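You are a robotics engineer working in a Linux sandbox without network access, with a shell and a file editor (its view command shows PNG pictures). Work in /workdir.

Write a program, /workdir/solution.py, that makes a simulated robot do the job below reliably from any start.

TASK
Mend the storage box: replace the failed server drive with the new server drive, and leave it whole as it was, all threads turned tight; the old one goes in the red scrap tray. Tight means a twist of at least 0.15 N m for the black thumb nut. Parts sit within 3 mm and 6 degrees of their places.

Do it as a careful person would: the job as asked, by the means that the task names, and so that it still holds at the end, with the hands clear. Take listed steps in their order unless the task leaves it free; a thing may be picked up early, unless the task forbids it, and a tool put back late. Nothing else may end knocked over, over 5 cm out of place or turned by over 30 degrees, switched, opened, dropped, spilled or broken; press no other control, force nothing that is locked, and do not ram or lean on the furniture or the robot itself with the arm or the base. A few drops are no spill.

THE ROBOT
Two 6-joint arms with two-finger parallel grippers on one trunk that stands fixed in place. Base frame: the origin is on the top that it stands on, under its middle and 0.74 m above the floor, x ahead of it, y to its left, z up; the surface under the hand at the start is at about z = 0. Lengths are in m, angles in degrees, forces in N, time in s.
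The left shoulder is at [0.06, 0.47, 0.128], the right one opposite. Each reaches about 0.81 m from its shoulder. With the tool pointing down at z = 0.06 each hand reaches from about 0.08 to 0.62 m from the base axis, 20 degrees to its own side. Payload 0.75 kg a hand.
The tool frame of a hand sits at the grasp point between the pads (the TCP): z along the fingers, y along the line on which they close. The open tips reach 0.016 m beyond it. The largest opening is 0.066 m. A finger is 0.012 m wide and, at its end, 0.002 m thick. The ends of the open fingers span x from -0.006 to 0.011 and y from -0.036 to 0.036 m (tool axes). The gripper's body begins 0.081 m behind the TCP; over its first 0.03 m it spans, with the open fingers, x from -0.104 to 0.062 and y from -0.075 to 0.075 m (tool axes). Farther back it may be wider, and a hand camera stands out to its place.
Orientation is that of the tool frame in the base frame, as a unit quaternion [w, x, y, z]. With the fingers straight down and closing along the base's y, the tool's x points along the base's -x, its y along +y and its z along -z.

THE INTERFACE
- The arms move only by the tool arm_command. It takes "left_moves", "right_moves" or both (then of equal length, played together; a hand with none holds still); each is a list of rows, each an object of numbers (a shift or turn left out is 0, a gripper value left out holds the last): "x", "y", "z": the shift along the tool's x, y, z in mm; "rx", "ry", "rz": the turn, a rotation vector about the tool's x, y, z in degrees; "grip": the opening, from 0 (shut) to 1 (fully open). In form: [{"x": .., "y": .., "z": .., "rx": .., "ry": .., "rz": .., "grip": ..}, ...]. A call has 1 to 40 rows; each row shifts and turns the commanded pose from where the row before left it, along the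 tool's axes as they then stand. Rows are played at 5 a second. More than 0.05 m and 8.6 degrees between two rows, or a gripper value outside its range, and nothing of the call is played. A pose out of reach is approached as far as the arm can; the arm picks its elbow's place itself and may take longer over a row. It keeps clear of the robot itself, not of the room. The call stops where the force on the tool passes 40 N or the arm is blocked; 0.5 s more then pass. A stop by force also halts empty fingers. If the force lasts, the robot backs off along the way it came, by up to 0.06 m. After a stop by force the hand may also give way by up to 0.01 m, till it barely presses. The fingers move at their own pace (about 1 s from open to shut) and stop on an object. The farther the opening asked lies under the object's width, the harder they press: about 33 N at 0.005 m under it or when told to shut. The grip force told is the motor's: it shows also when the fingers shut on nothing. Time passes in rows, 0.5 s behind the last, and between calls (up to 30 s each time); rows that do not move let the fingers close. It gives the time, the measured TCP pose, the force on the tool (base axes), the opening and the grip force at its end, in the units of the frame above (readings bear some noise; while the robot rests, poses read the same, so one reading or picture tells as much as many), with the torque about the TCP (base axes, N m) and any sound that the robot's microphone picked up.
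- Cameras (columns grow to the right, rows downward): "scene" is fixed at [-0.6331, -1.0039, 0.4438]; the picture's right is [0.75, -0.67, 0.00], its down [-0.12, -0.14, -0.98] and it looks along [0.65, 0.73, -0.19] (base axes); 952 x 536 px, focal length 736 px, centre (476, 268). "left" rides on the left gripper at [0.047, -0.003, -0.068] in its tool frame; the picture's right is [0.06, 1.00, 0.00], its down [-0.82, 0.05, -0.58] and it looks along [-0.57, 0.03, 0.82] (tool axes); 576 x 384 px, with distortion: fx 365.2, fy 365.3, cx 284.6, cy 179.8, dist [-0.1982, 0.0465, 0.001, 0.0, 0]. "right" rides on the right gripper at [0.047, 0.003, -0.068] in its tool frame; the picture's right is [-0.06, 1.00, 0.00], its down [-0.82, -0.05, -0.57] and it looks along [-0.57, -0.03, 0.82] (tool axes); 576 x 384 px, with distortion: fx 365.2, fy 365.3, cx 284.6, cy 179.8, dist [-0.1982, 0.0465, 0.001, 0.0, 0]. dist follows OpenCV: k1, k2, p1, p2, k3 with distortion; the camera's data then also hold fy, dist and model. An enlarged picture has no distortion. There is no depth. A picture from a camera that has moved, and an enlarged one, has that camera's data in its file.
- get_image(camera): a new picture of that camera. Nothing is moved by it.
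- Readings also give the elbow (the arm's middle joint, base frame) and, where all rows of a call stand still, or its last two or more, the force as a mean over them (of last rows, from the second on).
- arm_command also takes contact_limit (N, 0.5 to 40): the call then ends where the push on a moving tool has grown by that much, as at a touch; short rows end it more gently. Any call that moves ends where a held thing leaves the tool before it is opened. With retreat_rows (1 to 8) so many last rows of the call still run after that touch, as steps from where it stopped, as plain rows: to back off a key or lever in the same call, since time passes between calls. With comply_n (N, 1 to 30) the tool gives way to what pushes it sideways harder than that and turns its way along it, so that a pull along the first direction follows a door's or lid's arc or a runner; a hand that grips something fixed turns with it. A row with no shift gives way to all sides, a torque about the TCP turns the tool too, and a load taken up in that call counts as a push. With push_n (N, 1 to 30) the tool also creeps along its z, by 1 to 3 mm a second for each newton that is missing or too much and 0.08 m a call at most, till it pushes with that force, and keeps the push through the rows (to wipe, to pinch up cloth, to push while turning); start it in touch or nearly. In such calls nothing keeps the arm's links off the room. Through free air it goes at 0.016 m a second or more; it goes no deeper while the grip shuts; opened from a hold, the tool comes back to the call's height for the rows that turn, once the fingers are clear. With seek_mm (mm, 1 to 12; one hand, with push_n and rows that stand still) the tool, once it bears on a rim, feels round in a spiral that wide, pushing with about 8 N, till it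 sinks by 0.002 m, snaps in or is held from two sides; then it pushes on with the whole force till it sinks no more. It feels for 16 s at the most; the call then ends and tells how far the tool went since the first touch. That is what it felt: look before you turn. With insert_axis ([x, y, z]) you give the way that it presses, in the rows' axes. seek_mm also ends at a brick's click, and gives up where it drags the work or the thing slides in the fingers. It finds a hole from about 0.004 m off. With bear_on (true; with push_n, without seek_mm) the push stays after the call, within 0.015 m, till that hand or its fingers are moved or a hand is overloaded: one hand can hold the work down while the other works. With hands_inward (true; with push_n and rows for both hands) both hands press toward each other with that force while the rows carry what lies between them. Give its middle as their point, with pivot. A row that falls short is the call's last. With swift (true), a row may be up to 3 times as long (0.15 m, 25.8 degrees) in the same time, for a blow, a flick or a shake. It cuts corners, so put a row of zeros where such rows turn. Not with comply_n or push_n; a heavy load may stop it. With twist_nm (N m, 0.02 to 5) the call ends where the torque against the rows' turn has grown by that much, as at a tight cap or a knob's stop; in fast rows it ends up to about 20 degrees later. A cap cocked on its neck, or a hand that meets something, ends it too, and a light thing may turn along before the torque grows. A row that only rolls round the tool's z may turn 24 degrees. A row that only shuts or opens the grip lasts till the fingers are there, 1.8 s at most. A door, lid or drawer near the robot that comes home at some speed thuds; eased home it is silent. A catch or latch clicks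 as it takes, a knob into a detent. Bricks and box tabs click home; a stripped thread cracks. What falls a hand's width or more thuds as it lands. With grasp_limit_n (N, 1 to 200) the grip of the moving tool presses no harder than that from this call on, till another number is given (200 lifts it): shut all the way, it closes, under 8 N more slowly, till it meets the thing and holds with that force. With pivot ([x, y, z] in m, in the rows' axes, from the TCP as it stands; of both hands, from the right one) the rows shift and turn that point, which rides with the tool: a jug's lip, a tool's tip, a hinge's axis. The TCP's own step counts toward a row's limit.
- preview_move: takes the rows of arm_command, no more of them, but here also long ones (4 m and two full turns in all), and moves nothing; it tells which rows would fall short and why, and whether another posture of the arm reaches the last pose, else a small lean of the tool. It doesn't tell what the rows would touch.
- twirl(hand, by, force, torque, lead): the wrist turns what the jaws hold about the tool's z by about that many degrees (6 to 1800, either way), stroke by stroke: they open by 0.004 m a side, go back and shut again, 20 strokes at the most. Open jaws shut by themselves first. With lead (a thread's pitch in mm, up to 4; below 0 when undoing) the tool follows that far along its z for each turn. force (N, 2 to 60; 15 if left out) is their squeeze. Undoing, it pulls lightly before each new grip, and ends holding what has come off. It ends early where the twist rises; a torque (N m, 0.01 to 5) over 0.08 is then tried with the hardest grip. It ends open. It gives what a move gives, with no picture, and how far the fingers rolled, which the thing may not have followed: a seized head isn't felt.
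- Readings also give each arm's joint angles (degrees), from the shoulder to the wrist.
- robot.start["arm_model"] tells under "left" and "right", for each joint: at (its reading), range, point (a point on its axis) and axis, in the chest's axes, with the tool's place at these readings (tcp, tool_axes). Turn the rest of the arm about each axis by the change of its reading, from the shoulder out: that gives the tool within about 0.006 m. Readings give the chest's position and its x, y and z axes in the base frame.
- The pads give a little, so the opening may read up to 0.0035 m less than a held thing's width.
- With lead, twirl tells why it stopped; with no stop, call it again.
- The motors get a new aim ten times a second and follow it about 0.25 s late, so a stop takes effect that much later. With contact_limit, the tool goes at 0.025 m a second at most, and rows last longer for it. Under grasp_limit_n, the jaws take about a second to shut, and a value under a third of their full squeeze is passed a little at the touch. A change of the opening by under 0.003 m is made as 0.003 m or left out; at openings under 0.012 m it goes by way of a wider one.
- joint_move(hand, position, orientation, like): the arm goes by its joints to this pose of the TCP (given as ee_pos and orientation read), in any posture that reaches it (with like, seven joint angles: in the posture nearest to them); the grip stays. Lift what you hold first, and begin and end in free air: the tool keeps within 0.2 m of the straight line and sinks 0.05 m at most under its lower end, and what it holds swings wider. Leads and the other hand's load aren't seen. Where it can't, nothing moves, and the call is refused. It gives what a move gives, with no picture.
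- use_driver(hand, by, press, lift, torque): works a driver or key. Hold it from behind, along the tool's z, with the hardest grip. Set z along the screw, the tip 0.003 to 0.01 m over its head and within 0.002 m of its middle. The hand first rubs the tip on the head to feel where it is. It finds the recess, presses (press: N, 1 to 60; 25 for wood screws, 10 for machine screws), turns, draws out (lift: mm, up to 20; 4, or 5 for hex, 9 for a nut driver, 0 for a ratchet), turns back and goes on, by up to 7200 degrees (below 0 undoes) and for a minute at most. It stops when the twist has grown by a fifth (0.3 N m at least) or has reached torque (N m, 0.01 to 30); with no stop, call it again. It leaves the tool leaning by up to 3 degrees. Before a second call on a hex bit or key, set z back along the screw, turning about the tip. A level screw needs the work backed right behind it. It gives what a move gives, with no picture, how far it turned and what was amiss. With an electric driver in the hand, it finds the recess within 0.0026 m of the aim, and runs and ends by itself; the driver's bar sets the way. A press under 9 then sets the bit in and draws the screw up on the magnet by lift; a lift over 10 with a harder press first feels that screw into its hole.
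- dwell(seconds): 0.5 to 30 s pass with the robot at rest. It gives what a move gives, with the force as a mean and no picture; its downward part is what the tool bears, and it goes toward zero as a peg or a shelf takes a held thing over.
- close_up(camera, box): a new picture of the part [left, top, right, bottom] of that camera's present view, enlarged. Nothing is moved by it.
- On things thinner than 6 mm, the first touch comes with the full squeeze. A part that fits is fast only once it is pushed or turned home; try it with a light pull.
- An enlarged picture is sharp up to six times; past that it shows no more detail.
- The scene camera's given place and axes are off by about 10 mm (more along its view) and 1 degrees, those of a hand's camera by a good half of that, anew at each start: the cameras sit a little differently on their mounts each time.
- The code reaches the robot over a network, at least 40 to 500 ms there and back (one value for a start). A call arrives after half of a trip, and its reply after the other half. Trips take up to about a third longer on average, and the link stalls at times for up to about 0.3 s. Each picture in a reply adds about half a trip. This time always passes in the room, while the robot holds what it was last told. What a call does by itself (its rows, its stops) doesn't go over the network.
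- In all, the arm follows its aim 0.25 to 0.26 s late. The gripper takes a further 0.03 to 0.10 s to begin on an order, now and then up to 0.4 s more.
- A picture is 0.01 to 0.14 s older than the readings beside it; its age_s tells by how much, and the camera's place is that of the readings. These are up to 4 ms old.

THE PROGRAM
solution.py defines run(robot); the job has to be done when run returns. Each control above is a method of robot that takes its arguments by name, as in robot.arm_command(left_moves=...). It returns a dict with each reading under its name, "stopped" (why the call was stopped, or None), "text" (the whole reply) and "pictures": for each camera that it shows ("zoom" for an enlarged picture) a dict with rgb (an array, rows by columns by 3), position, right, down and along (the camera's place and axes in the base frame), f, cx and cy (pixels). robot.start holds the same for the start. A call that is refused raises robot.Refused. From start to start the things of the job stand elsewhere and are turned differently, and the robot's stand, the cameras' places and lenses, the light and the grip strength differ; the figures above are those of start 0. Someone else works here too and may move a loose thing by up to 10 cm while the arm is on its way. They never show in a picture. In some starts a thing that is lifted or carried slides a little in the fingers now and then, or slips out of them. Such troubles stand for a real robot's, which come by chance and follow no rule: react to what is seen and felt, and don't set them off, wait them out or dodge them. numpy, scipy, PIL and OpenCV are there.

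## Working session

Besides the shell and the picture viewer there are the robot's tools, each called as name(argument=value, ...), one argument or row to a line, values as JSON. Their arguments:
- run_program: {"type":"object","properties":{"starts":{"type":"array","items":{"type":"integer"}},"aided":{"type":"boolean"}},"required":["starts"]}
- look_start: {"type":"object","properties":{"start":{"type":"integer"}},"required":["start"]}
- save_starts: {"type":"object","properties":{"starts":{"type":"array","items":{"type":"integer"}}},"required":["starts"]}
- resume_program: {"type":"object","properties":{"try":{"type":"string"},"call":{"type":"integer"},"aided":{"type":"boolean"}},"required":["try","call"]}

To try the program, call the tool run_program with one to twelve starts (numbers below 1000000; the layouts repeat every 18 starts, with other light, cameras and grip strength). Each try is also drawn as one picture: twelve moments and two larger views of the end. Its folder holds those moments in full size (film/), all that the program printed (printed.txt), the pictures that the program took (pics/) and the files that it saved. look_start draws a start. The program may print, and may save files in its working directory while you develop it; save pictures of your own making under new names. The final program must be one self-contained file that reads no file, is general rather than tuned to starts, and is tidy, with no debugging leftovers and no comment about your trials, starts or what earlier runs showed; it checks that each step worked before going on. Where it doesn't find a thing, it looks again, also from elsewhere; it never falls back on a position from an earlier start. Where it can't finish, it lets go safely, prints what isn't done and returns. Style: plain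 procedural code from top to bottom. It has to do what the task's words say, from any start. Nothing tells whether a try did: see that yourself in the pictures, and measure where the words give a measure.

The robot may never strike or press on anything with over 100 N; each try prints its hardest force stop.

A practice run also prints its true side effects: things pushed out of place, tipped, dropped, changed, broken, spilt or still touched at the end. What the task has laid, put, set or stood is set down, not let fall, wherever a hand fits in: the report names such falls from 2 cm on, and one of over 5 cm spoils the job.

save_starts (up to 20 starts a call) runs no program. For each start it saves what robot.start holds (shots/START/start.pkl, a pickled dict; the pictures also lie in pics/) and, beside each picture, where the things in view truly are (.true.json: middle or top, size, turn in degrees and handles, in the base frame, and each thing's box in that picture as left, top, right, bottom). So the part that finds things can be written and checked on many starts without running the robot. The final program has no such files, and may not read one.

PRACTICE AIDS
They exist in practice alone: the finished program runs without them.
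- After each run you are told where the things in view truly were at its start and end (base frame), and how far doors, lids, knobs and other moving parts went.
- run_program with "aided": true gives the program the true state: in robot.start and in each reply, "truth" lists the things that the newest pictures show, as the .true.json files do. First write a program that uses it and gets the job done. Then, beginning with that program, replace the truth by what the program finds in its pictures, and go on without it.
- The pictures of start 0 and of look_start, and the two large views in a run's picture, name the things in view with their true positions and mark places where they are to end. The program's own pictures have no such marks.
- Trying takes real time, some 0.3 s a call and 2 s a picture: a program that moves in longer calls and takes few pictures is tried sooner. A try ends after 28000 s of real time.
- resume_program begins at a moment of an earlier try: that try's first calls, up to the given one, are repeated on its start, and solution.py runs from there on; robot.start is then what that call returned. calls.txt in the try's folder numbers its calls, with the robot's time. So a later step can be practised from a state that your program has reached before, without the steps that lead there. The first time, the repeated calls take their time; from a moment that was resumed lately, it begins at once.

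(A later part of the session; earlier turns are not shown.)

```bash
cd /workdir/dev; cat p4_filter.py p5_move.py p6_find.py
```

```text
# ---------------------------------------------------------------- the filter
# Its blocks: for each arm the joints' offsets, their slack, their sag and the camera's mounting;
# for each part a nudge of its pose, which is given relative to its owner (a part, a hand or the table).

def add_block(name, spread, mean=0.0):
    """Start a block of the filter afresh."""
    if name not in S["block"]:
        S["block"][name] = np.arange(len(S["x"]), len(S["x"]) + 6)
        S["x"], S["P"] = np.pad(S["x"], (0, 6)), np.pad(S["P"], (0, 6))
    k = S["block"][name]
    S["P"][k], S["P"][:, k], S["x"][k] = 0, 0, mean
    loosen(name, spread)


def loosen(name, spread):
    k = S["block"][name]
    S["P"][k, k] += np.square(spread)


def value(name):
    return S["x"][S["block"][name]]


def put(name, pose, spread, owner=None):
    """Enter a part at a pose relative to its owner."""
    add_block(name, spread)
    S["parts"][name] = {"pose": pose, "owner": owner}


def joint_error(hand, q):
    lever = np.sin(np.radians([0, q[1] + ELBOW_BEND, q[1] + q[2], 0, q[1] + q[2] + q[4], 0]))
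    return value(hand + " offset") + value(hand + " slack") + value(hand + " sag") * lever


def where(name):
    """The believed pose of a part, of a hand, or of a hand's camera, in the base frame."""
    if name is None:
        return np.eye(4)
    if name in SIDE:
        q = S[name]["q"]
        return forward(name, q + joint_error(name, q))
    if name.endswith(" camera"):
        hand = name.split()[0]
        return where(hand) @ S[hand]["mount"] @ nudge(value(name))
    part = S["parts"][name]
    return where(part["owner"]) @ part["pose"] @ nudge(value(name))


def blocks_of(name):
    if name is None:
        return set()
    if name in SIDE:
        return {name + " offset", name + " slack", name + " sag"}
    return {name} | blocks_of(name.split()[0] if name.endswith(" camera") else S["parts"][name]["owner"])


def relative(base, name, centre=ORIGIN):
    """The pose of name in base's axes, and its derivative by the filter's state."""
    T = inv(where(base)) @ where(name)
    J = np.zeros((6, len(S["x"])))
    for block in blocks_of(base) ^ blocks_of(name):
        for k in S["block"][block]:
            S["x"][k] += 1e-3
            J[:, k] = offset(T, inv(where(base)) @ where(name), centre) * 1e3
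            S["x"][k] -= 1e-3
    return T, J


def absorb(base, name, centre, pose, info, pull=np.zeros(6)):
    """Take in a measurement of name in base's axes: a pose, its information and the fit's remaining pull."""
    before, P = S["x"].copy(), S["P"]
    for _ in range(3):
        T, J = relative(base, name, centre)
        gain = P @ J.T @ np.linalg.inv(np.eye(6) + info @ J @ P @ J.T)
        S["x"] = before + gain @ (pull + info @ (offset(T, pose, centre) + J @ (S["x"] - before)))
    P = P - gain @ info @ J @ P
    S["P"] = (P + P.T) / 2


def hand_to(name, owner, spread):
    """Give a part another owner, where it stands."""
    T, J = relative(owner, name)
    k = S["block"][name]
    change = np.eye(len(S["x"]))
    change[k] = J
    S["P"], S["x"][k] = change @ S["P"] @ change.T, 0
    S["parts"][name] = {"pose": T, "owner": owner}
    loosen(name, spread)


def mask_picture(pic):
    """Mark what the fingers hide and what glare has wiped out."""
    hand = pic["hand"]
    glare = cv2.erode((pic["rgb"].min(2) > 248).astype(np.uint8), np.ones((5, 5)))
    pic["hidden"] = glare | finger_mask(pic, inv(where(hand + " camera")) @ where(hand), S[hand]["width"])


def picture(hand, box=None):
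    if box is None:
        pic = dict(S["robot"].get_image(camera=hand)["pictures"][hand])
    else:
        pic = dict(S["robot"].close_up(camera=hand, box=[int(b) for b in box])["pictures"]["zoom"])
    pic.update(hand=hand, q=S[hand]["q"], eye=inv(where(hand + " camera")))
    mask_picture(pic)
    return pic


def measure(pic, name, edges_at, centre, least, each_way=0.0):
    """Match a model and, if enough of its edges show, also along each of its two axes, let the filter learn from it."""
    camera = pic["hand"] + " camera"
    T, J = relative(camera, name, centre)
    found = match(pic, edges_at, T, centre, 1.5 * J @ S["P"] @ J.T + np.diag(FIT_FLOOR**2 * 4))
    if found is None or found["score"] < least or found["each way"] < each_way:
        return None
    depth = np.r_[DEPTH_FLOOR * 1000 * (centre - inv(T)[:3, 3]), 0, 0, 0]
    soften = np.linalg.inv(np.eye(6) + found["info"] @ (np.diag(FIT_FLOOR**2) + np.outer(depth, depth)))
    absorb(camera, name, centre, found["pose"], soften @ found["info"], soften @ found["pull"])
    return found


def see_fingers(pic):
    hand = pic["hand"]
    found = measure(pic, hand, lambda T: finger_edges(pic, T, S[hand]["width"]), ORIGIN, 0.6)
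    mask_picture(pic)
    return found


def riders(name):
    """The parts that sit in their places on a part, or that a hand holds."""
    return [n for n, part in S["parts"].items() if part["owner"] == name]


def assembly(name):
    return MODEL[name] + [solid for n in riders(name) for solid in shifted(MODEL[n], inv(where(name)) @ where(n))]


def surroundings(hand, eye, name):
    """All that may hide a part from a hand's camera, or lie behind it."""
    others = [(MODEL[n], eye @ where(n)) for n, part in S["parts"].items() if name not in (n, part["owner"])]
    return others + [(GRIPPER, eye @ where(OTHER[hand]))]


def see(pic, name, least=0.65):
    """Match a part, with all that sits in place on it, to a picture."""
    eye = inv(where(pic["hand"] + " camera"))
    solids, others = assembly(name), surroundings(pic["hand"], eye, name)
    points = visible_edges(pic, solids, eye @ where(name), others)[0]
    if len(points) < 12:
        return None
    loose = S["parts"][name]["owner"] is None and name != "chassis"
    return measure(pic, name, lambda T: visible_edges(pic, solids, T, others), points.mean(0), least, 0.35 * loose)

# ---------------------------------------------------------------- moving the arms
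# A joint only follows once its aim leads it by its dead band. For each arm the program keeps the joint
# readings q, the lead that the aim has at present, and the bands, which it learns on the way.

def read_pose(reply, hand):
    w, x, y, z = reply[hand + "_orientation"]
    return frame(reply[hand + "_ee_pos"], Rotation.from_quat([x, y, z, w]).as_matrix())


def note_joints(hand, q):
    """Each joint that has moved takes up its slack anew."""
    travel = np.abs(q - S[hand].get("q", q))
    moved = S["block"][hand + " slack"][travel > 0.12]
    S["P"][moved], S["P"][:, moved], S["x"][moved] = 0, 0, 0
    loosen(hand + " slack", SLACK * (travel > 0.12))
    loosen(hand + " offset", 0.06 * SLACK * np.sqrt(travel.max()))
    S[hand]["q"] = q


def take_reply(reply):
    """Note the readings of a reply; the rounded joint angles are refined with the tool's pose."""
    S["reply"] = reply
    for hand in SIDE:
        q = np.delete(np.array(reply[hand + "_joint angles"], float), 2)
        J = joint_jacobian(hand, q)
        note_joints(hand, q + np.linalg.solve(J.T @ J + 2 * np.eye(6), J.T @ gap(read_pose(reply, hand), forward(hand, q))))
        S[hand]["width"] = reply[hand + "_gripper_width"]
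    return reply


def begin(robot):
    S.clear()
    S.update(robot=robot, x=np.zeros(0), P=np.zeros((0, 0)), block={}, parts={}, heard="", seat=dict(SEAT), running={}, barred=[])
    S["heights"] = np.full(level(0, CELL).shape[:2], HIGHEST, np.float32)
    for hand in SIDE:
        pic = robot.start["pictures"][hand]
        axes = Rotation.from_matrix(np.array([pic["right"], pic["down"], pic["along"]]).T).as_matrix()
        S[hand] = {"mount": inv(read_pose(robot.start, hand)) @ frame(pic["position"], axes), "lead": np.zeros(6),
                   "band": np.array([0.33, 0.5, 0.42, 0.18, 0.1, 0.36]), "doubt": np.array([np.diag([0.16, 0.01])] * 6)}
        add_block(hand + " offset", [1, 0.6, 0.8, 2.2, 2.2, 3])
        add_block(hand + " slack", SLACK)
        add_block(hand + " sag", [0, 0.2, 0.4, 0, 0.2, 0], [0, 0.1, 0.4, 0, 0.1, 0])
        add_block(hand + " camera", [2, 2, 5.5, 0.6, 0.6, 0.6])
    take_reply(robot.start)


def readings_for(hand, T):
    """The joint readings at which the tool truly stands at T."""
    q = inverse(hand, T)
    return q - joint_error(hand, q)


def margin(hand, T):
    """By how many degrees a pose keeps off the nearest limit of a joint."""
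    q = readings_for(hand, T)
    return min((q - JOINT_LOW).min(), (JOINT_HIGH - q).min())


def leaning_on(hand, force):
    """The lead of the joints that makes the tool push with a force."""
    return joint_jacobian(hand, S[hand]["q"])[:3].T @ force * (0.18 / np.pi) / STIFFNESS


def rows_through(hand, aims):
    poses = [forward(hand, q) for q in aims]
    return [dict(zip(("x", "y", "z", "rx", "ry", "rz"), offset(A, B).tolist())) for A, B in zip(poses, poses[1:])]


def holding(hand, name):
    return abs(S[hand]["width"] - GRIP[name]["width"]) < 0.004


def command(hand, rows, free=True, **options):
    """Send rows to an arm; tells whether they were stopped, which is a trouble if the way was meant to be free."""
    stopped = take_reply(S["robot"].arm_command(**{hand + "_moves": rows}, **options))["stopped"]
    S["heard"] += S["reply"]["text"].partition("heard:")[2].partition("\n")[0]
    for arm in (S["left"], S["right"]) if stopped else ():
        arm["lead"] = np.zeros(6)
        arm["doubt"][:, 0, 0] += 0.1
    for name in riders(hand):
        if not holding(hand, name):
            put(name, flat(*where(name)[:2, 3], heading(where(name))), [10, 10, 0.5, 0.2, 0.2, 5])
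            raise Trouble("the %s has slipped out of the fingers" % name)
    if stopped and free:
        raise Trouble("the %s arm was stopped: %s" % (hand, stopped))
    return bool(stopped)


def play(hand, path, opening=None, free=True, **options):
    """Run through a list of joint readings, leading each joint by its band; tells why it stopped, if it did."""
    arm = S[hand]
    aims, goal, way = [arm["q"] + arm["lead"]], arm["q"], np.zeros(6)
    for q in path:
        moves = np.abs(q - goal) > 0.03
        way, goal = np.where(moves, np.sign(q - goal), way), np.where(moves, q, goal)
        aims.append(goal + arm["band"] * way)
    aims += [aims[-1], goal]
    rows = rows_through(hand, aims)
    if opening is not None:
        rows[0]["grip"] = opening / FULL_OPENING
    distance = np.abs(goal - arm["q"]).max()
    if command(hand, rows, free, **options):
        return S["reply"]["stopped"]
    arm["lead"] = goal - arm["q"]
    for j in range(6) if free else ():
        doubt = arm["doubt"][j]
        doubt += np.diag([0.001 + (0.015 * distance)**2, 0.00002 + (0.001 * distance)**2])
        if way[j]:
            sense = np.array([1, way[j]])
            gain = doubt @ sense / (sense @ doubt @ sense + 0.14**2)
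            doubt -= np.outer(gain, sense @ doubt)
            bias, wider = gain * (goal[j] - arm["q"][j])
            arm["lead"][j] -= bias
            arm["band"][j] = np.clip(arm["band"][j] + wider, 0.03, 1.2)
    return None


def bear(hand, q, force):
    """Go over, bit by bit, to pushing upward with a force from the joint readings q."""
    aims = np.linspace(S[hand]["q"] + S[hand]["lead"], q + leaning_on(hand, [0, 0, force]), 4)
    return play(hand, aims[1:], free=False)


def line(hand, T, step=20.0, **options):
    """Move the tool along a straight line, step millimetres a row."""
    A = where(hand)
    way = gap(T, A)
    n = int(np.clip(np.ceil(max(np.linalg.norm(way[:3]) / step, np.linalg.norm(way[3:]) / 6)), 1, 35))
    shares = np.arange(1, n + 1) / n
    if n > 1:
        shares = np.r_[0.3 / n, shares[:-1], 1 - 0.3 / n, 1]
    return play(hand, [readings_for(hand, between(A, T, s)) for s in shares], **options)


def swing(hand, poses, opening=None):
    """Move through free air by the joints, from pose to pose."""
    knots = [S[hand]["q"]] + [readings_for(hand, T) for T in poses]
    fine = np.vstack([np.linspace(a, b, 20) for a, b in zip(knots, knots[1:])])
    steps = [np.linalg.norm(gap(forward(hand, a), forward(hand, b)).reshape(2, 3), axis=1) for a, b in zip(fine, fine[1:])]
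    rows = np.r_[0, np.cumsum((np.array(steps) / [28, 6.5]).max(1))]
    n = int(rows[-1]) + 2
    path = np.array([np.interp(np.r_[0.3, np.arange(1, n), n - 0.3, n] / n * rows[-1], rows, joint) for joint in fine.T]).T
    for part in np.array_split(path, len(path) // 36 + 1):
        play(hand, part, opening)


def settle(hand, goal, limits, point=ORIGIN, tries=8):
    """Bring a point of the tool within limits (base axes) of where the tool pose goal() has it."""
    arm = S[hand]
    for attempt in range(tries + 1):
        now = where(hand) @ frame(point)
        miss = gap(goal() @ frame(point), now) / limits
        if np.abs(miss).max() < 1 or attempt == tries:
            return np.abs(miss).max()
        J = joint_jacobian(hand, arm["q"])
        J[:3] += np.cross(np.radians(J[3:].T), (now[:3, 3] - where(hand)[:3, 3]) * 1000).T
        J /= np.asarray(limits, float)[:, None]
        best = (np.inf, None)
        for used in itertools.product((0, 1), repeat=6):
            A = J * used
            step = np.linalg.solve(A.T @ A + 0.05 * np.eye(6), A.T @ miss)
            cost = np.sum((miss - A @ step)**2) + np.sum((0.1 * A)**2)
            if any(used) and cost < best[0]:
                best = (cost, step)
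        play(hand, [arm["q"] + best[1] / max(1, np.abs(best[1]).max() / 2.5)])


def set_grip(hand, opening):
    command(hand, [{"grip": min(opening / FULL_OPENING, 1)}])


def roll(hand, turn, pause=0):
    """Turn the tool about its own axis, clockwise seen from above; gives the twist that it then bears."""
    n = int(np.ceil(abs(turn) / 22))
    command(hand, [{"rz": turn / n}] * n + [{"rz": 0}] * pause)
    return -read_pose(S["reply"], hand)[:3, 2] @ S["reply"][hand + "_torque"]


# ---------------------------------------------------------------- finding things by their colours

def colours(pic):
    """Which pixels have which colour; the black fingers give the measure for cast and brightness."""
    if "colours" not in pic:
        smooth = cv2.GaussianBlur(pic["rgb"].astype(np.float32), (0, 0), 1.2)
        r, g, b = cv2.split(np.log((smooth + 6) / (S[pic["hand"]]["black"] + 6)))
        green, warm, bright = g - (r + b) / 2, r - b, np.exp((r + g + b) / 3)
        table = (green > 0.075) & (green < 0.35) & (np.abs(warm + 0.07) < 0.2) & (bright > 1.3)
        plain = (np.abs(warm) < 0.25) & ~table
        pic["colours"] = {"table": table, "dark": plain & (bright < 2.2), "light": plain & (bright > 2.6),
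                          "red": (r - g > 0.4) & (g - b < 0.25), "orange": (r - g > 0.2) & (g - b > 0.25),
                          "blue": warm < -0.35}
    return pic["colours"]


def count_colour(pics, points, colour):
    """For each point, how many pictures show it and how many of them show the colour there."""
    views, votes = np.zeros(points.shape[:-1], np.float32), np.zeros(points.shape[:-1], np.float32)
    for pic in pics:
        u, seen = in_view(pic, apply(pic["eye"], points))
        views += seen
        votes += seen & colours(pic)[colour][u[..., 1].round().astype(int), u[..., 0].round().astype(int)]
    return views, votes


def level(z, cell):
    x, y = np.meshgrid(np.arange(AREA[0, 0], AREA[1, 0], cell), np.arange(AREA[0, 1], AREA[1, 1], cell))
    return np.dstack([x, y, np.full(x.shape, z)])


def patches(solids):
    """The coloured patches that solids show from above: colour, height, and points with weights for and against."""
    corners = np.vstack([bounds(solid) for solid in solids])
    x, y = np.meshgrid(*[np.arange(a - 0.016, b + 0.016, 0.002) for a, b in zip(corners.min(0)[:2], corners.max(0)[:2])])
    which = cast(solids, np.array([0, 0, 1000.0]), np.c_[x.ravel(), y.ravel(), np.full(x.size, -1000.0)])[1].reshape(x.shape)
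    looks = [(solid[2], round(bounds(solid)[1, 2], 3)) for solid in solids]
    found = []
    for colour, z in sorted(set(looks)):
        own = np.array([look == (colour, z) for look in looks] + [False])[which]
        strange = np.array([look[0] != colour for look in looks] + [True])[which]
        inside, outside = [a & (cv2.dilate(b.astype(np.uint8), np.ones((15, 15))) > 0) for a, b in ((own, strange), (strange, own))]
        if outside.any() and cv2.erode(own.astype(np.uint8), np.ones((2, 2))).sum() > 60:
            use = inside | outside
            found.append((colour, z, np.c_[x[use], y[use]], (inside / inside.sum() - outside / outside.sum())[use]))
    return found


def search(solids, pics, foot, cell=0.004):
    """The likeliest upright poses of the solids, standing at the height foot, each with its worth from 0 to 1."""
    layers = []
    for colour, z, points, weights in patches(solids):
        views, votes = count_colour(pics, level(foot + z, cell), colour)
        layers.append((votes / (views + min(2, len(pics) / 8)), points, weights))
    yaws, ground, worth = np.arange(-180, 0, 4), level(foot, cell), []
    for yaw in yaws:
        product = 1
        for shares, points, weights in layers:
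            cells = np.round(points @ rot([0, 0, yaw])[:2, :2].T / cell).astype(int)
            half = np.abs(cells).max()
            kernel = np.zeros((2 * half + 1, 2 * half + 1), np.float32)
            np.add.at(kernel, (cells[:, 1] + half, cells[:, 0] + half), weights)
            product = product * np.maximum(cv2.filter2D(shares, -1, kernel), 0.02)
        worth.append(product**(1 / len(layers)))
    worth, best = np.array(worth), []
    for _ in range(3):
        k, i, j = np.unravel_index(worth.argmax(), worth.shape)
        best.append((worth[k, i, j], flat(*ground[i, j, :2], yaws[k], foot)))
        alike = np.abs((yaws - yaws[k] + 90) % 180 - 90) < 30
        worth[alike[:, None, None] & (np.linalg.norm(ground - ground[i, j], axis=2) < 0.05)] = 0
    return best


def review(pics, name=None, least=0.7):
    """Go through earlier pictures with what is known now; gives the number of the part's edge points that matched."""
    matched = 0
    for pic in pics:
        note_joints(pic["hand"], pic["q"])
        found = name and see(pic, name, least)
        matched += found["count"] if found else 0
        pic["eye"] = inv(where(pic["hand"] + " camera"))
    take_reply(S["reply"])
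    return matched


def shown(pic, name):
    """The share of a part that lies in a picture."""
    return in_view(pic, apply(pic["eye"] @ where(name), lattice(assembly(name), 0.02)))[1].mean()


def identify(name, pics, feet):
    """Enter a loose part at the pose, out of those that its colours suggest, at which its edges match best."""
    if name not in S["parts"]:
        put(name, flat(9, 9, -90), FIXED)
    start = best = (40, S["x"], S["P"], S["parts"][name])
    last = where(name)
    taken = [where(n)[:3, 3] for n in S["parts"] if n != name and n.split()[0:2].count("drive") + (n in NUTS)]
    poses = sorted((found for foot in feet for found in search(assembly(name), pics, foot)), key=lambda found: -found[0])
    for worth, pose in poses[:5]:
        if worth < max(0.05, 0.5 * poses[0][0]) or any(np.linalg.norm(pose[:3, 3] - place) < 0.015 for place in taken):
            continue
        S["x"], S["P"] = start[1].copy(), start[2].copy()
        put(name, pose @ flat(0, 0, 180 * (pose[:3, 0] @ last[:3, 0] < 0)), [6, 6, 0.5, 0.2, 0.2, 4])
        matched = review(sorted(pics, key=lambda pic: -shown(pic, name)), name)
        if matched > best[0]:
            best = (matched, S["x"], S["P"], S["parts"][name])
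    S["x"], S["P"], S["parts"][name] = best[1:]
    review(pics)
    return best is not start


def dark_share(name, side, pics):
    """How much of one of a drive's broad faces looks dark; the label is bright, the back is dark."""
    face = [[0.008 * side, y, z] for y in np.linspace(-0.02, 0.02, 5) for z in np.linspace(0.06, 0.085, 5)]
    facing = [pic for pic in pics if side * unit(inv(pic["eye"] @ where(name))[:3, 3])[0] > 0.25]
    views, dark = count_colour(facing, apply(where(name), face), "dark")
    return (dark.sum() + 3) / (views.sum() + 5)


def survey_heights(pics, known):
    """The height up to which the room over each cell may be taken: a line of sight to the table proves room free."""
    heights = np.full(level(0, CELL).shape[:2], HIGHEST, np.float32)
    for z in np.linspace(HIGHEST - 0.02, 0, 14):
        views, votes = count_colour(pics, level(z, CELL), "table")
        heights[votes >= np.clip(views / 3, 1, 2)] = z
    heights = np.pad(cv2.medianBlur(heights, 3)[1:-1, 1:-1], 1, constant_values=HIGHEST)
    rows = np.flatnonzero((heights == 0).sum(1) > 20)
    heights[:rows[0] + 5] = heights[rows[-1] - 4:] = 0.001  # beside the table there is air, but nothing to stand on
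    for hand in SIDE:  # an arm hides the table round its own foot
        out = np.linalg.norm(level(0, CELL)[..., :2] - shoulder(hand)[:2], axis=2)
        heights = np.minimum(heights, np.select([out < 0.07, out < 0.16], [0.17, 0.02], HIGHEST)).astype(np.float32)
    for name, rim in known.items():
        covered = stamp(np.zeros_like(heights), MODEL[name], where(name))
        heights[widened(covered, rim) > 0] = 0
    return heights


def stamp(heights, solids, T):
    """Raise a map of heights to the solids."""
    for solid in solids:
        corners = apply(T, list(itertools.product(*bounds(solid).T)))
        cover = np.zeros_like(heights)
        hull = cv2.convexHull(np.round((corners[:, :2] - AREA[0]) / CELL).astype(np.int32))
        heights = np.maximum(heights, cv2.fillConvexPoly(cover, hull, float(corners[:, 2].max())))
    return heights


def widened(heights, rim):
    size = 2 * round(rim / CELL) + 1
    return cv2.dilate(heights, cv2.getStructuringElement(cv2.MORPH_ELLIPSE, (size, size)))
```

```bash
cd /workdir/dev; cat p7_plan.py p9_job.py devaid.py
```

```text
# ---------------------------------------------------------------- planning ways, views, grasps and free spots

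def arm_frames(hand, q):
    """The poses of the tool and of the forearm's end."""
    T = forward(hand, q)
    return T, frame(T[:3, 3] - HAND * T[:3, 2], rot([0, 0, -SIDE[hand] * q[0]]) @ rot([0, q[1] + q[2], 0]))


def terrain(rim, without=(), arm=None):
    """The heights of all that stands on the table, and of an arm that is in the way, widened by a rim."""
    heights = S["heights"]
    for name in S["parts"]:
        if name not in without:
            heights = stamp(heights, MODEL[name], where(name))
    if arm:
        for solids, T in zip((GRIPPER, FOREARM_SHAPE), arm_frames(arm, inverse(arm, where(arm)))):
            heights = stamp(heights, solids, T)
    return widened(heights, rim)


def under(heights, points):
    cells = np.clip(np.round((points[:, :2] - AREA[0]) / CELL).astype(int), 0, np.array(heights.shape[::-1]) - 1)
    return heights[cells[:, 1], cells[:, 0]]


def room(hand, q, heights, load=GRIPPER_POINTS):
    """By how much each point of the forearm, and each given point of the tool, clears the heights."""
    tool, forearm = arm_frames(hand, q)
    points = np.vstack([apply(tool, load), apply(forearm, FOREARM_POINTS)])
    return points[:, 2] - under(heights, points)


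def lifted(hand, T, height):
    """The pose raised toward a height, as far as the arm reaches."""
    rises = np.arange(height - T[2, 3], 0, -0.005)
    return next((raised(T, rise) for rise in rises if margin(hand, raised(T, rise)) > 0), T)


def load_of(hand):
    """Points that fill a gripper and what it holds, in the tool's axes."""
    return np.vstack([GRIPPER_POINTS] + [apply(inv(where(hand)) @ where(n), lattice(MODEL[n], 0.025)) for n in riders(hand)])


def low_route(hand, goal):
    """Poses, from over the start to over the goal, that carry a part as low as the things under it allow; or None."""
    heights, load = terrain(0.025, riders(hand), OTHER[hand]), load_of(hand)
    direct = [forward(hand, q) for q in np.linspace(inverse(hand, where(hand)), inverse(hand, goal), 40)]
    bulges, best = np.minimum(1, 1.5 * np.sin(np.linspace(0, np.pi, 40))), (np.inf, None)
    for inward, turn in itertools.product((0, 0.05, 0.1, 0.2, -0.05), (0, 40, -40)):
        poses = []
        for T, bulge in zip(direct, bulges):
            out = (T[:3, 3] - shoulder(hand)) * [1, 1, 0]
            T = frame(-unit(out) * bulge * min(inward, np.linalg.norm(out) - 0.28)) @ T @ flat(0, 0, turn * bulge)
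            poses.append(raised(T, 0.03 + (under(heights, apply(T, load)) - apply(T, load)[:, 2]).max()))
        needed = np.array([T[2, 3] for T in poses])
        needed[[0, -1]] = np.maximum(needed[[0, -1]], [where(hand)[2, 3], goal[2, 3]])
        steps = [0] + [np.linalg.norm(gap(A, B) * [1, 1, 0, 2, 2, 2]) / 1000 for A, B in zip(poses, poses[1:])]
        along = np.cumsum(steps)
        z = (needed - 1.3 * np.maximum(np.abs(along - along[:, None]) - max(steps), 0)).max(1)
        poses = [raised(T, height - T[2, 3]) for T, height in zip(poses, z)]
        cost = z**2 @ steps
        if cost < best[0] and all(margin(hand, T) > 1 and room(hand, inverse(hand, T), heights, load).min() > 0.02 for T in poses):
            best = (cost, poses)
    return best[1]


def route(hand, goal, rim=0.02):
    """Poses, from over the start to over the goal, through which the arm can swing freely; None if there are none."""
    low = riders(hand) and low_route(hand, goal)
    if low:
        return low
    heights, load = terrain(rim, riders(hand), OTHER[hand]), load_of(hand)
    levels = np.arange(0.13 + load[:, 2].max(), 0.42, 0.02)
    ends = [[inverse(hand, lifted(hand, T, height)) for T in (where(hand), goal)] for height in levels]
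    rng, best = np.random.default_rng(0), (np.inf, 0, np.zeros((2, 3)), [], 0.0)
    for attempt in range(250):
        k, detours = attempt, best[2]
        if attempt >= len(levels):
            k = np.clip(best[1] + rng.integers(-1, 2), 0, len(levels) - 1)
            detours = detours + rng.normal(size=(2, 3)) * [0.03, 0.03, 20] * rng.random() * 2
        way = list(np.linspace(*ends[k], 4))
        for i, (x, y, turn) in enumerate(detours, 1):
            T = forward(hand, way[i])
            T = frame([x, y, max(levels[k] - T[2, 3], 0)]) @ T @ flat(0, 0, turn)
            way[i] = np.clip(inverse(hand, T), JOINT_LOW + 6, JOINT_HIGH - 6)
        free = np.array([room(hand, q, heights, load) for a, b in zip(way, way[1:]) for q in np.linspace(a, b, 10)])
        lack = np.maximum(0.02 - free, 0).sum()
        if lack < best[0]:
            best = (lack, k, detours, way, free.min())
        if lack == 0 or attempt > 40 and best[4] > 0:
            return [forward(hand, q) for q in best[3]]
    return route(hand, goal, 0.005) if rim > 0.005 else None


def travel(hand, goal, opening=None):
    """Go up, over all that is in the way, and down to a pose in free air."""
    step = gap(goal, where(hand))
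    if np.linalg.norm(step[:2]) < 15 and np.linalg.norm(step[3:]) < 10:
        return line(hand, goal, opening=opening)
    poses = route(hand, goal)
    if not poses:
        raise Trouble("the %s arm has no free way" % hand)
    if poses[0][2, 3] - where(hand)[2, 3] > 0.003:
        line(hand, poses[0])
    swing(hand, poses[1:], opening)
    if np.linalg.norm(gap(where(hand), goal)[:3]) > 10:
        line(hand, goal)
    if np.linalg.norm(gap(where(hand), goal)[:3]) > 25:
        raise Trouble("the %s arm falls short" % hand)


def upright(hand, place, turn):
    """The tool straight down at a place, with the wrist turned so far from its middle."""
    out = np.asarray(place) - shoulder(hand)
    return downward(place, np.degrees(np.arctan2(out[1], out[0])) + turn)


def rest_pose(hand):
    return upright(hand, [0.26, 0.46 * SIDE[hand], 0.32], 0)


def park(hand):
    """Draw a hand back; if the other arm bars its way, that goes first."""
    if np.linalg.norm(gap(where(hand), rest_pose(hand))[:3]) > 30:
        if not riders(OTHER[hand]) and not route(hand, rest_pose(hand)):
            travel(OTHER[hand], rest_pose(OTHER[hand]), FULL_OPENING)
        travel(hand, rest_pose(hand), FULL_OPENING)


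def viewpoints(hand, target, distance, leans):
    """The poses in free air from which a hand's camera looks at a point."""
    heights, poses = terrain(0.04, arm=OTHER[hand]), []
    for yaw, lean, farther in itertools.product(range(0, 360, 20), leans, (0, 0.07)):
        T = downward(ORIGIN, yaw, lean)
        T[:3, 3] = target - apply(T @ S[hand]["mount"], np.array([0, -0.17, 1]) * (distance + farther))
        if margin(hand, T) > 3 and room(hand, inverse(hand, T), heights).min() > 0.03 and T[2, 3] > 0.15:
            poses.append(T)
    return poses


def edges_from(hand, T, name):
    """How many edge points of a part the hand's camera would show from a tool pose."""
    eye = inv(T @ S[hand]["mount"])
    return visible_edges(S[hand]["lens"], assembly(name), eye @ where(name), surroundings(hand, eye, name))[3].sum()


def holds(name, spare=False):
    """The ways to hold a part, as tool poses in its frame, each with its drawback; spare ones are for tight corners."""
    grip = GRIP[name]
    leans, shifts = ((0, 15, -15, 30, -30), (0, grip["aside"], -grip["aside"])) if spare else (grip["leans"], (0,))
    return [(downward([shift, 0, grip["height"] - PAD], turn, lean) @ frame([0, 0, -PAD]), abs(lean) / 4 + 100 * abs(shift))
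            for shift in set(shifts) for lean in leans for turn in grip["turns"]]


def obstacles(name, rim, extra=()):
    """What the gripper has to clear at a part: where that stands on the table, and where it sits in the box."""
    maps = [terrain(0, without) for without in ([name], [name, "chassis"] + riders("chassis"))]
    maps = [widened(stamp(heights, extra, where("tray")), rim) for heights in maps]
    return [np.where(heights > 0.002, heights, -1) for heights in maps]


def ease(hand, name, pose, hold, maps, lift=0.05):
    """How easily a hand holds a part at a pose and lifts it from there, up to 15; at 0 it only just can."""
    T, in_box = pose @ hold, pose[2, 3] > 0.012
    reach = min(margin(hand, T), margin(hand, raised(T, GRIP[name]["lift"] if in_box else lift)), 15)
    return reach if reach < 0 else min(reach, 1000 * room(hand, inverse(hand, T), maps[int(in_box)], OPEN_POINTS[name]).min())


def distances(taken):
    return cv2.distanceTransform((~taken).astype(np.uint8), cv2.DIST_L2, 5) * CELL


def bare_places(hand, name):
    """The places on the table that a hand reaches, the roomiest first, and a map of how much bare table is round each."""
    heights, places = terrain(0, [name]), level(0, 0.02).reshape(-1, 3)
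    space, clear = distances(heights > 0), distances(heights > 0.06)
    reach = np.linalg.norm(places[:, :2] - shoulder(hand)[:2], axis=1)
    worth = np.minimum(under(clear, places), 0.2) + np.minimum(under(space, places), 0.14) / 2
    worth -= np.linalg.norm(places - where("chassis")[:3, 3], axis=1) / 20 + np.maximum(np.abs(reach - 0.39) - 0.08, 0)
    good = (reach > 0.26) & (reach < 0.56) & (places[:, 0] > 0.05) & (under(space, places) > 0.025)
    return places[good][np.argsort(-worth[good])], space


def choose_grasp(name, pose, goals=()):
    """The best hand and hold for taking a part from a pose to one of the goals, with that goal; None if there is none."""
    elbow_room = {hand: np.log(1 + len(bare_places(hand, name)[0])) * (name in ON_RODS) for hand in SIDE}
    for rim, spare in ((0.015, False), (0.01, False), (0.01, True), (0.005, False), (0.005, True)):
        maps, best = obstacles(name, rim), (-np.inf, None)
        for hand, (hold, drawback) in itertools.product(SIDE, holds(name, spare and not goals and pose[2, 3] < 0.012)):
            start = ease(hand, name, pose, hold, maps)
            for goal in (goals or [pose]) if start > 1 and (hand, name, S["parts"][name]["owner"]) not in S["barred"] else ():
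                least = min(start, ease(hand, name, goal, hold, maps))
                worth = least - drawback - np.linalg.norm(pose[:3, 3] - shoulder(hand)) + 3 * elbow_room[hand]
                if least > 1 and worth > best[0]:
                    best = (worth, (hand, hold, goal))
        if best[1]:
            return best[1]
    return None


def free_spot(hand, name, goals=()):
    """A pose on the bare table for a held part; with goals, one from which a hand can take it to one of them."""
    hold, corners = inv(where(name)) @ where(hand), lattice(MODEL[name], 0.02)
    places, space = bare_places(hand, name)
    barred = []
    for rim, least in ((0.05, 10), (0.035, 6), (0.02, 2)):
        maps = obstacles(name, 0.01 + rim / 2, FULL_TRAY)
        near = obstacles(name, 0.01)
        onward = [(taker, way) for taker in SIDE for way, _ in holds(name)
                  if any(ease(taker, name, goal, way, near) > least for goal in goals)]
        for place, yaw in itertools.product(places[under(space, places) > rim], range(0, 360, 30)):
            pose = flat(*place[:2], yaw)
            if (under(space, apply(pose, corners)).min() > rim and ease(hand, name, pose, hold, maps, 0.12) > least
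                    and (not goals or any(ease(taker, name, pose, way, maps, 0.12) > least for taker, way in onward))
                    and all(np.linalg.norm(gap(pose, tried) / [80, 80, 80, 45, 45, 45]) > 1 for tried in barred)):
                if route(hand, raised(pose, 0.04) @ hold):
                    return pose
                barred.append(pose)
                if len(barred) % 5 == 0:
                    break
    raise Trouble("there is no free spot for the " + name)


def apart(points, solids, T):
    """The least distance between points and the solids at T."""
    local = apply(inv(T), points)
    return min(np.linalg.norm(local - np.clip(local, *bounds(solid)), axis=1).min() for solid in solids)


def run_up(T):
    """The poses through which a leaning tool comes in over the pose T."""
    return [raised(T, 0.015) @ frame([0, 0, -back]) for back in (0.12, 0.06, 0)]


def pressing_pose(hand):
    """Where a hand's shut fingertips best hold the box down, on a sound drive or an end wall, while the other hand pulls."""
    shut, pulled = lattice(gripper(0), 0.015), S["seat"]["old drive"][0, 3]
    maps = [terrain(0.01, arm=OTHER[hand])] + [terrain(0.005)] * 2
    tool, forearm = arm_frames(OTHER[hand], inverse(OTHER[hand], where(OTHER[hand])))
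    busy = [(gripper(0.015), tool), (gripper(0.015), raised(tool, 0.035)), (FOREARM_SHAPE, forearm)]
    ledges = [(SEAT[bay][0, 3], 0.116, 0.016, (45, 60), range(0, 360, 15)) for bay in BAYS if bay in S["parts"]]
    ledges += [(0.108 * s, 0.0705, 0.006, (60, 70), range(90 * s + 30, 90 * s + 151, 15)) for s in BOTH]
    best = (0, None)
    for (x, z, tip, leans, yaws), y in itertools.product(ledges, (-0.024, 0, 0.024)):
        leverage = min(min((0.18 + s * x) / (0.11 + s * pulled) for s in BOTH), (0.085 - abs(y)) / 0.052, 1.25)
        for yaw, lean, turn in itertools.product(yaws, leans, range(0, 360, 90)):
            T = where("chassis") @ downward([x, y, z], yaw, lean) @ flat(0, 0, turn) @ frame([-0.003, 0, -tip])
            way = run_up(T)
            reach = margin(hand, T) > 2 and min(margin(hand, pose) for pose in way)
            if reach > 2 and all(room(hand, inverse(hand, pose), heights, shut).min() > 0 for pose, heights in zip(way, maps)):
                own = [apply(pose, shut) for pose in way] + [apply(arm_frames(hand, inverse(hand, T))[1], FOREARM_POINTS)]
                free = min(apart(np.vstack(own), solids, pose) for solids, pose in busy)
                worth = 40 * leverage + 500 * min(free, 0.03) + min(reach, 12) / 2
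                if free > 0.006 and worth > best[0]:
                    best = (worth, T)
                    trace('press', 'lev %.2f free %.3f reach %.0f yaw %d lean %d turn %d x %d y %d' % (leverage, free, reach, yaw, lean, turn, x * 1000, y * 1000))
    return best[1]


def get_ready():
    """Raise the hands, and learn how each camera sees its own fingers."""
    for hand in SIDE:
        line(hand, raised(where(hand), max(0.32 - where(hand)[2, 3], 0.005)))
        swing(hand, [rest_pose(hand)])
    for hand in SIDE:
        for opening in (0.03, FULL_OPENING):
            set_grip(hand, opening)
            pic = picture(hand)
            see_fingers(pic)
        if pic["rgb"].std() < 5:
            raise Trouble("the %s camera shows nothing" % hand)
        S[hand]["lens"] = dict(pic, hidden=finger_mask(pic, pic["eye"] @ where(hand), FULL_OPENING))
        S[hand]["black"] = np.median(pic["rgb"][S[hand]["lens"]["hidden"] > 0], 0).astype(np.float32)


def find_things():
    """Find the box, the tray and the new drive, and map what else stands on the table."""
    put("chassis", flat(9, 9, -90), FIXED)
    for name in ("hood",) + NUTS:
        put(name, SEAT[name], SEATED, "chassis")
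    pics, missing = [], {"chassis": 0, "tray": 0, "new drive": 0.004}
    for shift in (0, 0.04, -0.04):
        pics += survey(shift)
        missing = {name: foot for name, foot in missing.items() if not identify(name, pics, (foot,))}
        if not missing:
            break
    else:
        raise Trouble("can't find: " + ", ".join(missing))
    put("holder", raised(where("new drive"), -0.004), FIXED)
    S["heights"] = survey_heights(pics, {"chassis": 0.04, "tray": 0.02, "holder": 0.03})
    for hand in nearer_hands("new drive") * 2:
        label = dark_share("new drive", -1, pics) - dark_share("new drive", 1, pics)
        if abs(label) > 0.25:
            break
        pics += look_at(hand, "new drive", pics, 20)
    put("new drive", where("new drive") @ flat(0, 0, 180 * (label < 0)), [3, 3, 0.5, 0.5, 0.5, 2])
    close = []
    for hand in ["left"] * 3 + ["right"] * 3:
        for pic in look_at(hand, "chassis", close):
            see(pic, "chassis", 0.7)
            close.append(pic)


def uncover(*names):
    for name in names:
        put(name, SEAT[name], SEATED, "chassis")


def free_hands():
    """Set down whatever a hand still holds, and draw both hands back."""
    for hand in sorted(SIDE, key=lambda hand: len(riders(hand))):
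        for name in riders(hand):
            lay_aside(hand, name)
        if S[hand]["width"] < 0.06:
            set_grip(hand, S[hand]["width"] + 0.008)
        park(hand)


STEPS = [("getting ready", get_ready), ("finding the things", find_things),
         ("undoing the left nut", unscrew, "left nut"), ("undoing the right nut", unscrew, "right nut"),
         ("taking off the hood", take_off, "hood"), ("", uncover, "bridge", "bar", *BAYS),
         ("taking off the fan bridge", take_off, "bridge"), ("taking off the clamp bar", take_off, "bar"),
         ("finding the failed drive", find_failed_drive), ("scrapping the failed drive", scrap_old_drive),
         ("fitting the new drive", fit_new_drive), ("putting on the clamp bar", put_on, "bar"),
         ("putting on the fan bridge", put_on, "bridge"), ("putting on the hood", put_on, "hood"),
         ("tightening the left nut", screw_on, "left nut"), ("tightening the right nut", screw_on, "right nut"),
         ("drawing back the hands", free_hands)]


def attempt(step, *args):
    """Do a step, starting it over with free hands after a trouble; tells whether it got done."""
    for again in range(6):
        try:
            if again:
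                free_hands()
            step(*args)
            return True
        except (Trouble, S["robot"].Refused) as trouble:
            print("Trouble:", trouble)
    return False


def run(robot):
    begin(robot)
    for k, (title, step, *args) in enumerate(STEPS):
        if not attempt(step, *args):
            attempt(free_hands)
            print("Not done:", ", ".join(title for title, *_ in STEPS[k:] if title))
            return
    print("The box is mended.")
np.set_printoptions(precision=1,suppress=True,linewidth=200)
import traceback
DEV=dict(n=0,calls=0,truth={},base='',time=0,depth=0,live=False)
def trace(*a):
    if DEV['live']:
        with open('trace.txt','a') as f: print(' '*DEV['depth']+'',*a,file=f)
    else: print(*a)
class Spy:
    def __init__(s,r): s.r=r; s.start=r.start; s.Refused=r.Refused; note_truth(r.start); DEV['live']=True
    def __getattr__(s,k):
        f=getattr(s.r,k)
        def g(**kw):
            r=f(**kw); DEV['calls']+=1; note_truth(r)
            if 'time' in r:
                DEV['time']=r['time']
                extra=r['text'].split('chest axes')[1].split('\n',1)[1:]
                if r.get('stopped'): trace('[%d STOPPED] %s'%(DEV['calls'],r['stopped']))
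                if extra and 'mean' not in extra[0][:40] and 'head pan' not in extra[0][:40] or extra and 'heard' in extra[0]: trace('[%d %s] %s'%(DEV['calls'],k,extra[0].replace('\n',' | ')[:330]))
            return r
        return g
def note_truth(r):
    if r.get('truth'): DEV['truth']=r['truth']
HEAVY=('robot','reply','heights')
def state(full=False):
    st={k:v for k,v in S.items() if k not in(('robot','reply') if full else HEAVY)}
    for h in SIDE:
        if h in st and not full: st[h]={k:v for k,v in st[h].items() if k!='lens'}
        elif h in st and 'lens' in st[h]: st[h]=dict(st[h],lens={k:v for k,v in st[h]['lens'].items() if k not in('channels','colours','fits')})
    return copy.deepcopy(st)
def checkpoint(tag):
    take_reply(S['robot'].dwell(seconds=0.5))
    pickle.dump((state(True),dict(DEV)),open('ck_%d.pkl'%DEV['calls'],'wb')); trace('CHECKPOINT',tag,'call',DEV['calls'],'time',DEV['time'])
def restore(robot,run,call):
    st,dv=pickle.load(open('/workdir/runs/%s/ck_%d.pkl'%(run,call),'rb')); S.clear(); S.update(st); DEV.update(dv); DEV['n']=0; DEV['calls']=call; DEV['depth']=0
    if robot is not None: S['robot']=Spy(robot); take_reply(robot.start)
    else: DEV['live']=False
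_picture=picture
def picture(hand,box=None):
    pic=_picture(hand,box); DEV['n']+=1; pic['n']=DEV['n']
    p={k:v for k,v in pic.items() if k not in('rgb','hidden','colours','channels')}; p['png']=cv2.imencode('.png',pic['rgb'])[1]
    pickle.dump((p,state(),DEV['truth']),open('pic%03d.pkl'%DEV['n'],'wb')); return pic
def loadpic(run,n,keep_state=False):
    p,st,tr=pickle.load(open('/workdir/runs/%s/pic%03d.pkl'%(run,n),'rb')); p['rgb']=cv2.imdecode(p.pop('png'),1)
    if not keep_state: S.clear(); S.update(st); DEV['truth']=tr
    p['hidden']=finger_mask(p,inv(where(p['hand']+' camera'))@where(p['hand']),st[p['hand']]['width']); return p
_match=match
def match(*a):
    DEV['last']=f=_match(*a); return f
_measure=measure
def measure(pic,name,edges_at,centre,least,each=0):
    T=inv(where(pic['hand']+' camera'))@where(name); r=_measure(pic,name,edges_at,centre,least,each); f=DEV['last']
    if f is None: trace('pic',pic.get('n'),name,'no edges')
    else:
        trace('pic',pic.get('n'),pic['hand'][0],name,'%.2f n%d e%.2f'%(f['score'],f['count'],f['each way']),offset(T,f['pose'],centre),'' if r else 'REJECTED')
        pic.setdefault('fits',{})[name]=f
        if DEV['live']: cv2.imwrite('fit%03d.jpg'%pic['n'],overlay(pic)[:,:,::-1])
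    return r
def overlay(pic,sc=1,g=1):
    im=cv2.resize((255*(pic['rgb']/255.)**g).astype(np.uint8),None,fx=sc,fy=sc,interpolation=cv2.INTER_CUBIC)
    for f in pic.get('fits',{}).values():
        for u,ok in zip(f['pixels'],f['good']):
            cv2.circle(im,tuple(int(a) for a in np.round(((u+.5)*sc-.5)*4)),3,(0,255,0) if ok else (255,0,255),-1,cv2.LINE_AA,2)
    return im
def truth(name):
    return [t for t in DEV['truth'] if name in t['name'] and 'centre' in t]
def spread(name):
    k=S['block'][name]; return np.sqrt(S['P'][k,k])
def brief(a):
    if isinstance(a,np.ndarray) and a.shape==(4,4): return '(%.0f %.0f %.0f y%.0f t%.0f)'%(*a[:3,3]*1000,heading(a),np.degrees(np.arccos(min(1,abs(a[2,2])))))
    if isinstance(a,(str,bool,int,np.bool_)) or a is None: return str(a)
    if isinstance(a,float): return '%.4g'%a
    if isinstance(a,tuple) and len(a)<4: return ' '.join(map(brief,a))
    if isinstance(a,np.ndarray) and a.size<7: return str(a)
    return '.'
def logged(name,after=None):
    f=globals()[name]
    def g(*a,**k):
        if not DEV['live']: return f(*a,**k)
        if not after: trace('>',name,*map(brief,a),'#%d'%DEV['calls'])
        DEV['depth']+=1
        try: r=f(*a,**k)
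        finally: DEV['depth']-=1
        if after: trace('=',name,*[brief(x) for x in a[:2]],'->',brief(r),after(*a),'#%d'%DEV['calls'])
        return r
    globals()[name]=g
def feel(h): return 'F%s w%.1f'%(np.array(S['reply'][h+'_contact_force']),S[h]['width']*1000)
for _n in 'locate pick unplug hold_down set_down fetch watch reach_for let_go confirm_seat identify survey free_hands start_nut'.split(): logged(_n)
logged('travel',lambda h,T,*a:str(gap(where(h),T)[:3])+' '+feel(h))
logged('line',lambda h,T,*a:str(gap(where(h),T)[:3])+' '+feel(h))
logged('settle',lambda h,G,*a:str(gap(where(h),G())))
logged('feel_about',lambda h,T,*a:str(gap(where(h),T))+' '+feel(h))
logged('comes_off',lambda h:feel(h))
logged('close_on',lambda h,n:feel(h))
logged('choose_grasp',lambda *a:'')
logged('free_spot',lambda *a:'')
logged('check_hold',lambda n,*a:'off seat '+str(off_seat(n)) if n in S['seat'] else '')
def save_ck(): pickle.dump((state(True),dict(DEV)),open('ck_%d.pkl'%DEV['calls'],'wb'))
def wrap_step(k,title,step):
    def g(*args):
        trace('==== STEP',k,title,'#%d t%.0f'%(DEV['calls'],DEV['time'])); DEV['step']=k
        try: step(*args)
        except (Trouble,S['robot'].Refused) as e:
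            print('step',k,'#%d'%DEV['calls'],end=' '); trace('TROUBLE',e); compare('trouble'); save_ck(); raise
        if title: compare('step'); save_ck(); trace('CHECKPOINT call',DEV['calls'])
    return g
STEPS=[(t,wrap_step(k,t,f),*a) for k,(t,f,*a) in enumerate(STEPS)]
job=run
def run_steps(first=0,last=99):
    for title,step,*args in STEPS[first:last]:
        if not attempt(step,*args): return print('gave up',title)

TRUE={'chassis':('chassis',.0785),'hood':('hood',.056),'bridge':('bridge',.009),'bar':('clamp bar',.007),'tray':('tray',.0175),'old drive':('failed',.05),'new drive':('new server',.05),'left nut':('thumb',.0075),'right nut':('thumb',.0075)}
def compare(tag):
    r=S['robot'].get_image(camera='scene'); cv2.imwrite('scene%04d_%s.jpg'%(DEV['calls'],tag),r['pictures']['scene']['rgb'][:,:,::-1]); out=[]
    for n,(key,z) in TRUE.items():
        if n in S['parts'] and truth(key):
            c=apply(where(n),[0,0,z]); t=min(truth(key),key=lambda t:np.linalg.norm(t['centre']-c)); d=(c-t['centre'])*1000
            out.append('%s%s%s'%(n,np.round(d).astype(int),' TILT%d'%t['tilt'] if t['tilt']>3 else '')+(' at %s'%t['centre'] if np.abs(d).max()>14 else ''))
    trace('TRUTH',tag,' '.join(out))
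def nuts_true(tag):
    S['robot'].get_image(camera='scene')
    print(tag,[(t['name'][-8:],t['centre'],t.get('turn'),t.get('yaw'),t['tilt']) for t in truth('thumb')+truth('hood')])
def exp_nuts(robot):
    begin(Spy(robot)); run_steps(0,2); nuts_true('start'); print(truth('thumb')[0])
    for n in NUTS: attempt(screw_on,n); nuts_true('tightened original '+n)
    for n in NUTS: attempt(unscrew,n)
    for n in NUTS[::-1]: attempt(screw_on,n); nuts_true('refitted '+n)
    for n in NUTS:
        h=reach_for_nut(n,0); grip_nut(h,n,0); r=[]
        for k in range(14): r.append(round(float(turn_nut(h,n,-10,2)),2))
        print('undo',n,r); set_grip(h,0.04); line(h,raised(where(h),0.04),8); nuts_true('undone')
    free_hands()

# ---- injected drops (practice only): DEV['drop'] = rows of carrying left before the fingers let go
_command=command
def command(hand,rows,free=True,**o):
    if riders(hand) and DEV.get('drop') is not None and len(rows)>2 and DEV.get('dropname',riders(hand)[0]) in riders(hand):
        k=DEV['drop']; DEV['drop']-=len(rows)-2
        if DEV['drop']<0:
            DEV['drop']=None; rows=[dict(r) for r in rows[:k+3]]; rows[k]['grip']=min(1,(S[hand]['width']+0.012)/0.066)
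            take_reply(S['robot'].arm_command(**{hand+'_moves':rows+[{'x':0}]*2})); n=riders(hand)[0]
            trace('INJECTED DROP',n,brief(where(n))); DEV['dropped']=brief(where(n)); rows=[{'grip':0}]; free=True; o={}
    return _command(hand,rows,free,**o)
def true_of(name):
    S['robot'].get_image(camera='scene'); c=truth(TRUE[name][0])
    for h in SIDE:
        S['robot'].get_image(camera=h); c=c+truth(TRUE[name][0])
    return min(c,key=lambda t:np.linalg.norm(np.array(t['centre'])[:2]-where(name)[:2,3])) if c else None
def exp_drops(robot):
    import random; begin(Spy(robot)); run_steps(0,2); rnd=random.Random(int(1e4*abs(robot.start['left_ee_pos'][0]))); cases=[]
    for k,name,rows in ((2,'left nut',45),(3,'right nut',45),(4,'hood',60),(5,None,0),(6,'bridge',50),(7,'bar',50),(8,None,0),(9,'old drive',55),(10,'new drive',50)):
        if not name: run_steps(k,k+1); continue
        DEV['drop']=rnd.randrange(12,rows); DEV['dropname']=name; DEV['dropped']=None
        try: STEPS[k][1](*STEPS[k][2:])
        except (Trouble,robot.Refused) as e: print(e,end='; ')
        if not DEV['dropped']: print(name,'not dropped'); free_hands(); continue
        free_hands(); first=DEV['n']+1; survey(); t=true_of(name); print('from',DEV['dropped'],'->',t and (t['centre'],t['tilt']),'pics',first)
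        cases.append((name,first,t)); pickle.dump(cases,open('cases.pkl','wb')); DEV['drop']=None
        if t is None: continue
        if np.linalg.norm(np.array(t['centre'])[:2]-where('chassis')[:2,3])<0.13 and t['centre'][2]>0.07: return
        S['heights']=stamp(S['heights'],[box(-500*max(t['size']),500*max(t['size']),-500*max(t['size']),500*max(t['size']),0,2000*t['centre'][2],'dark')],flat(*t['centre'][:2],0))
        put(name,flat(9,9,0),FIXED)
```

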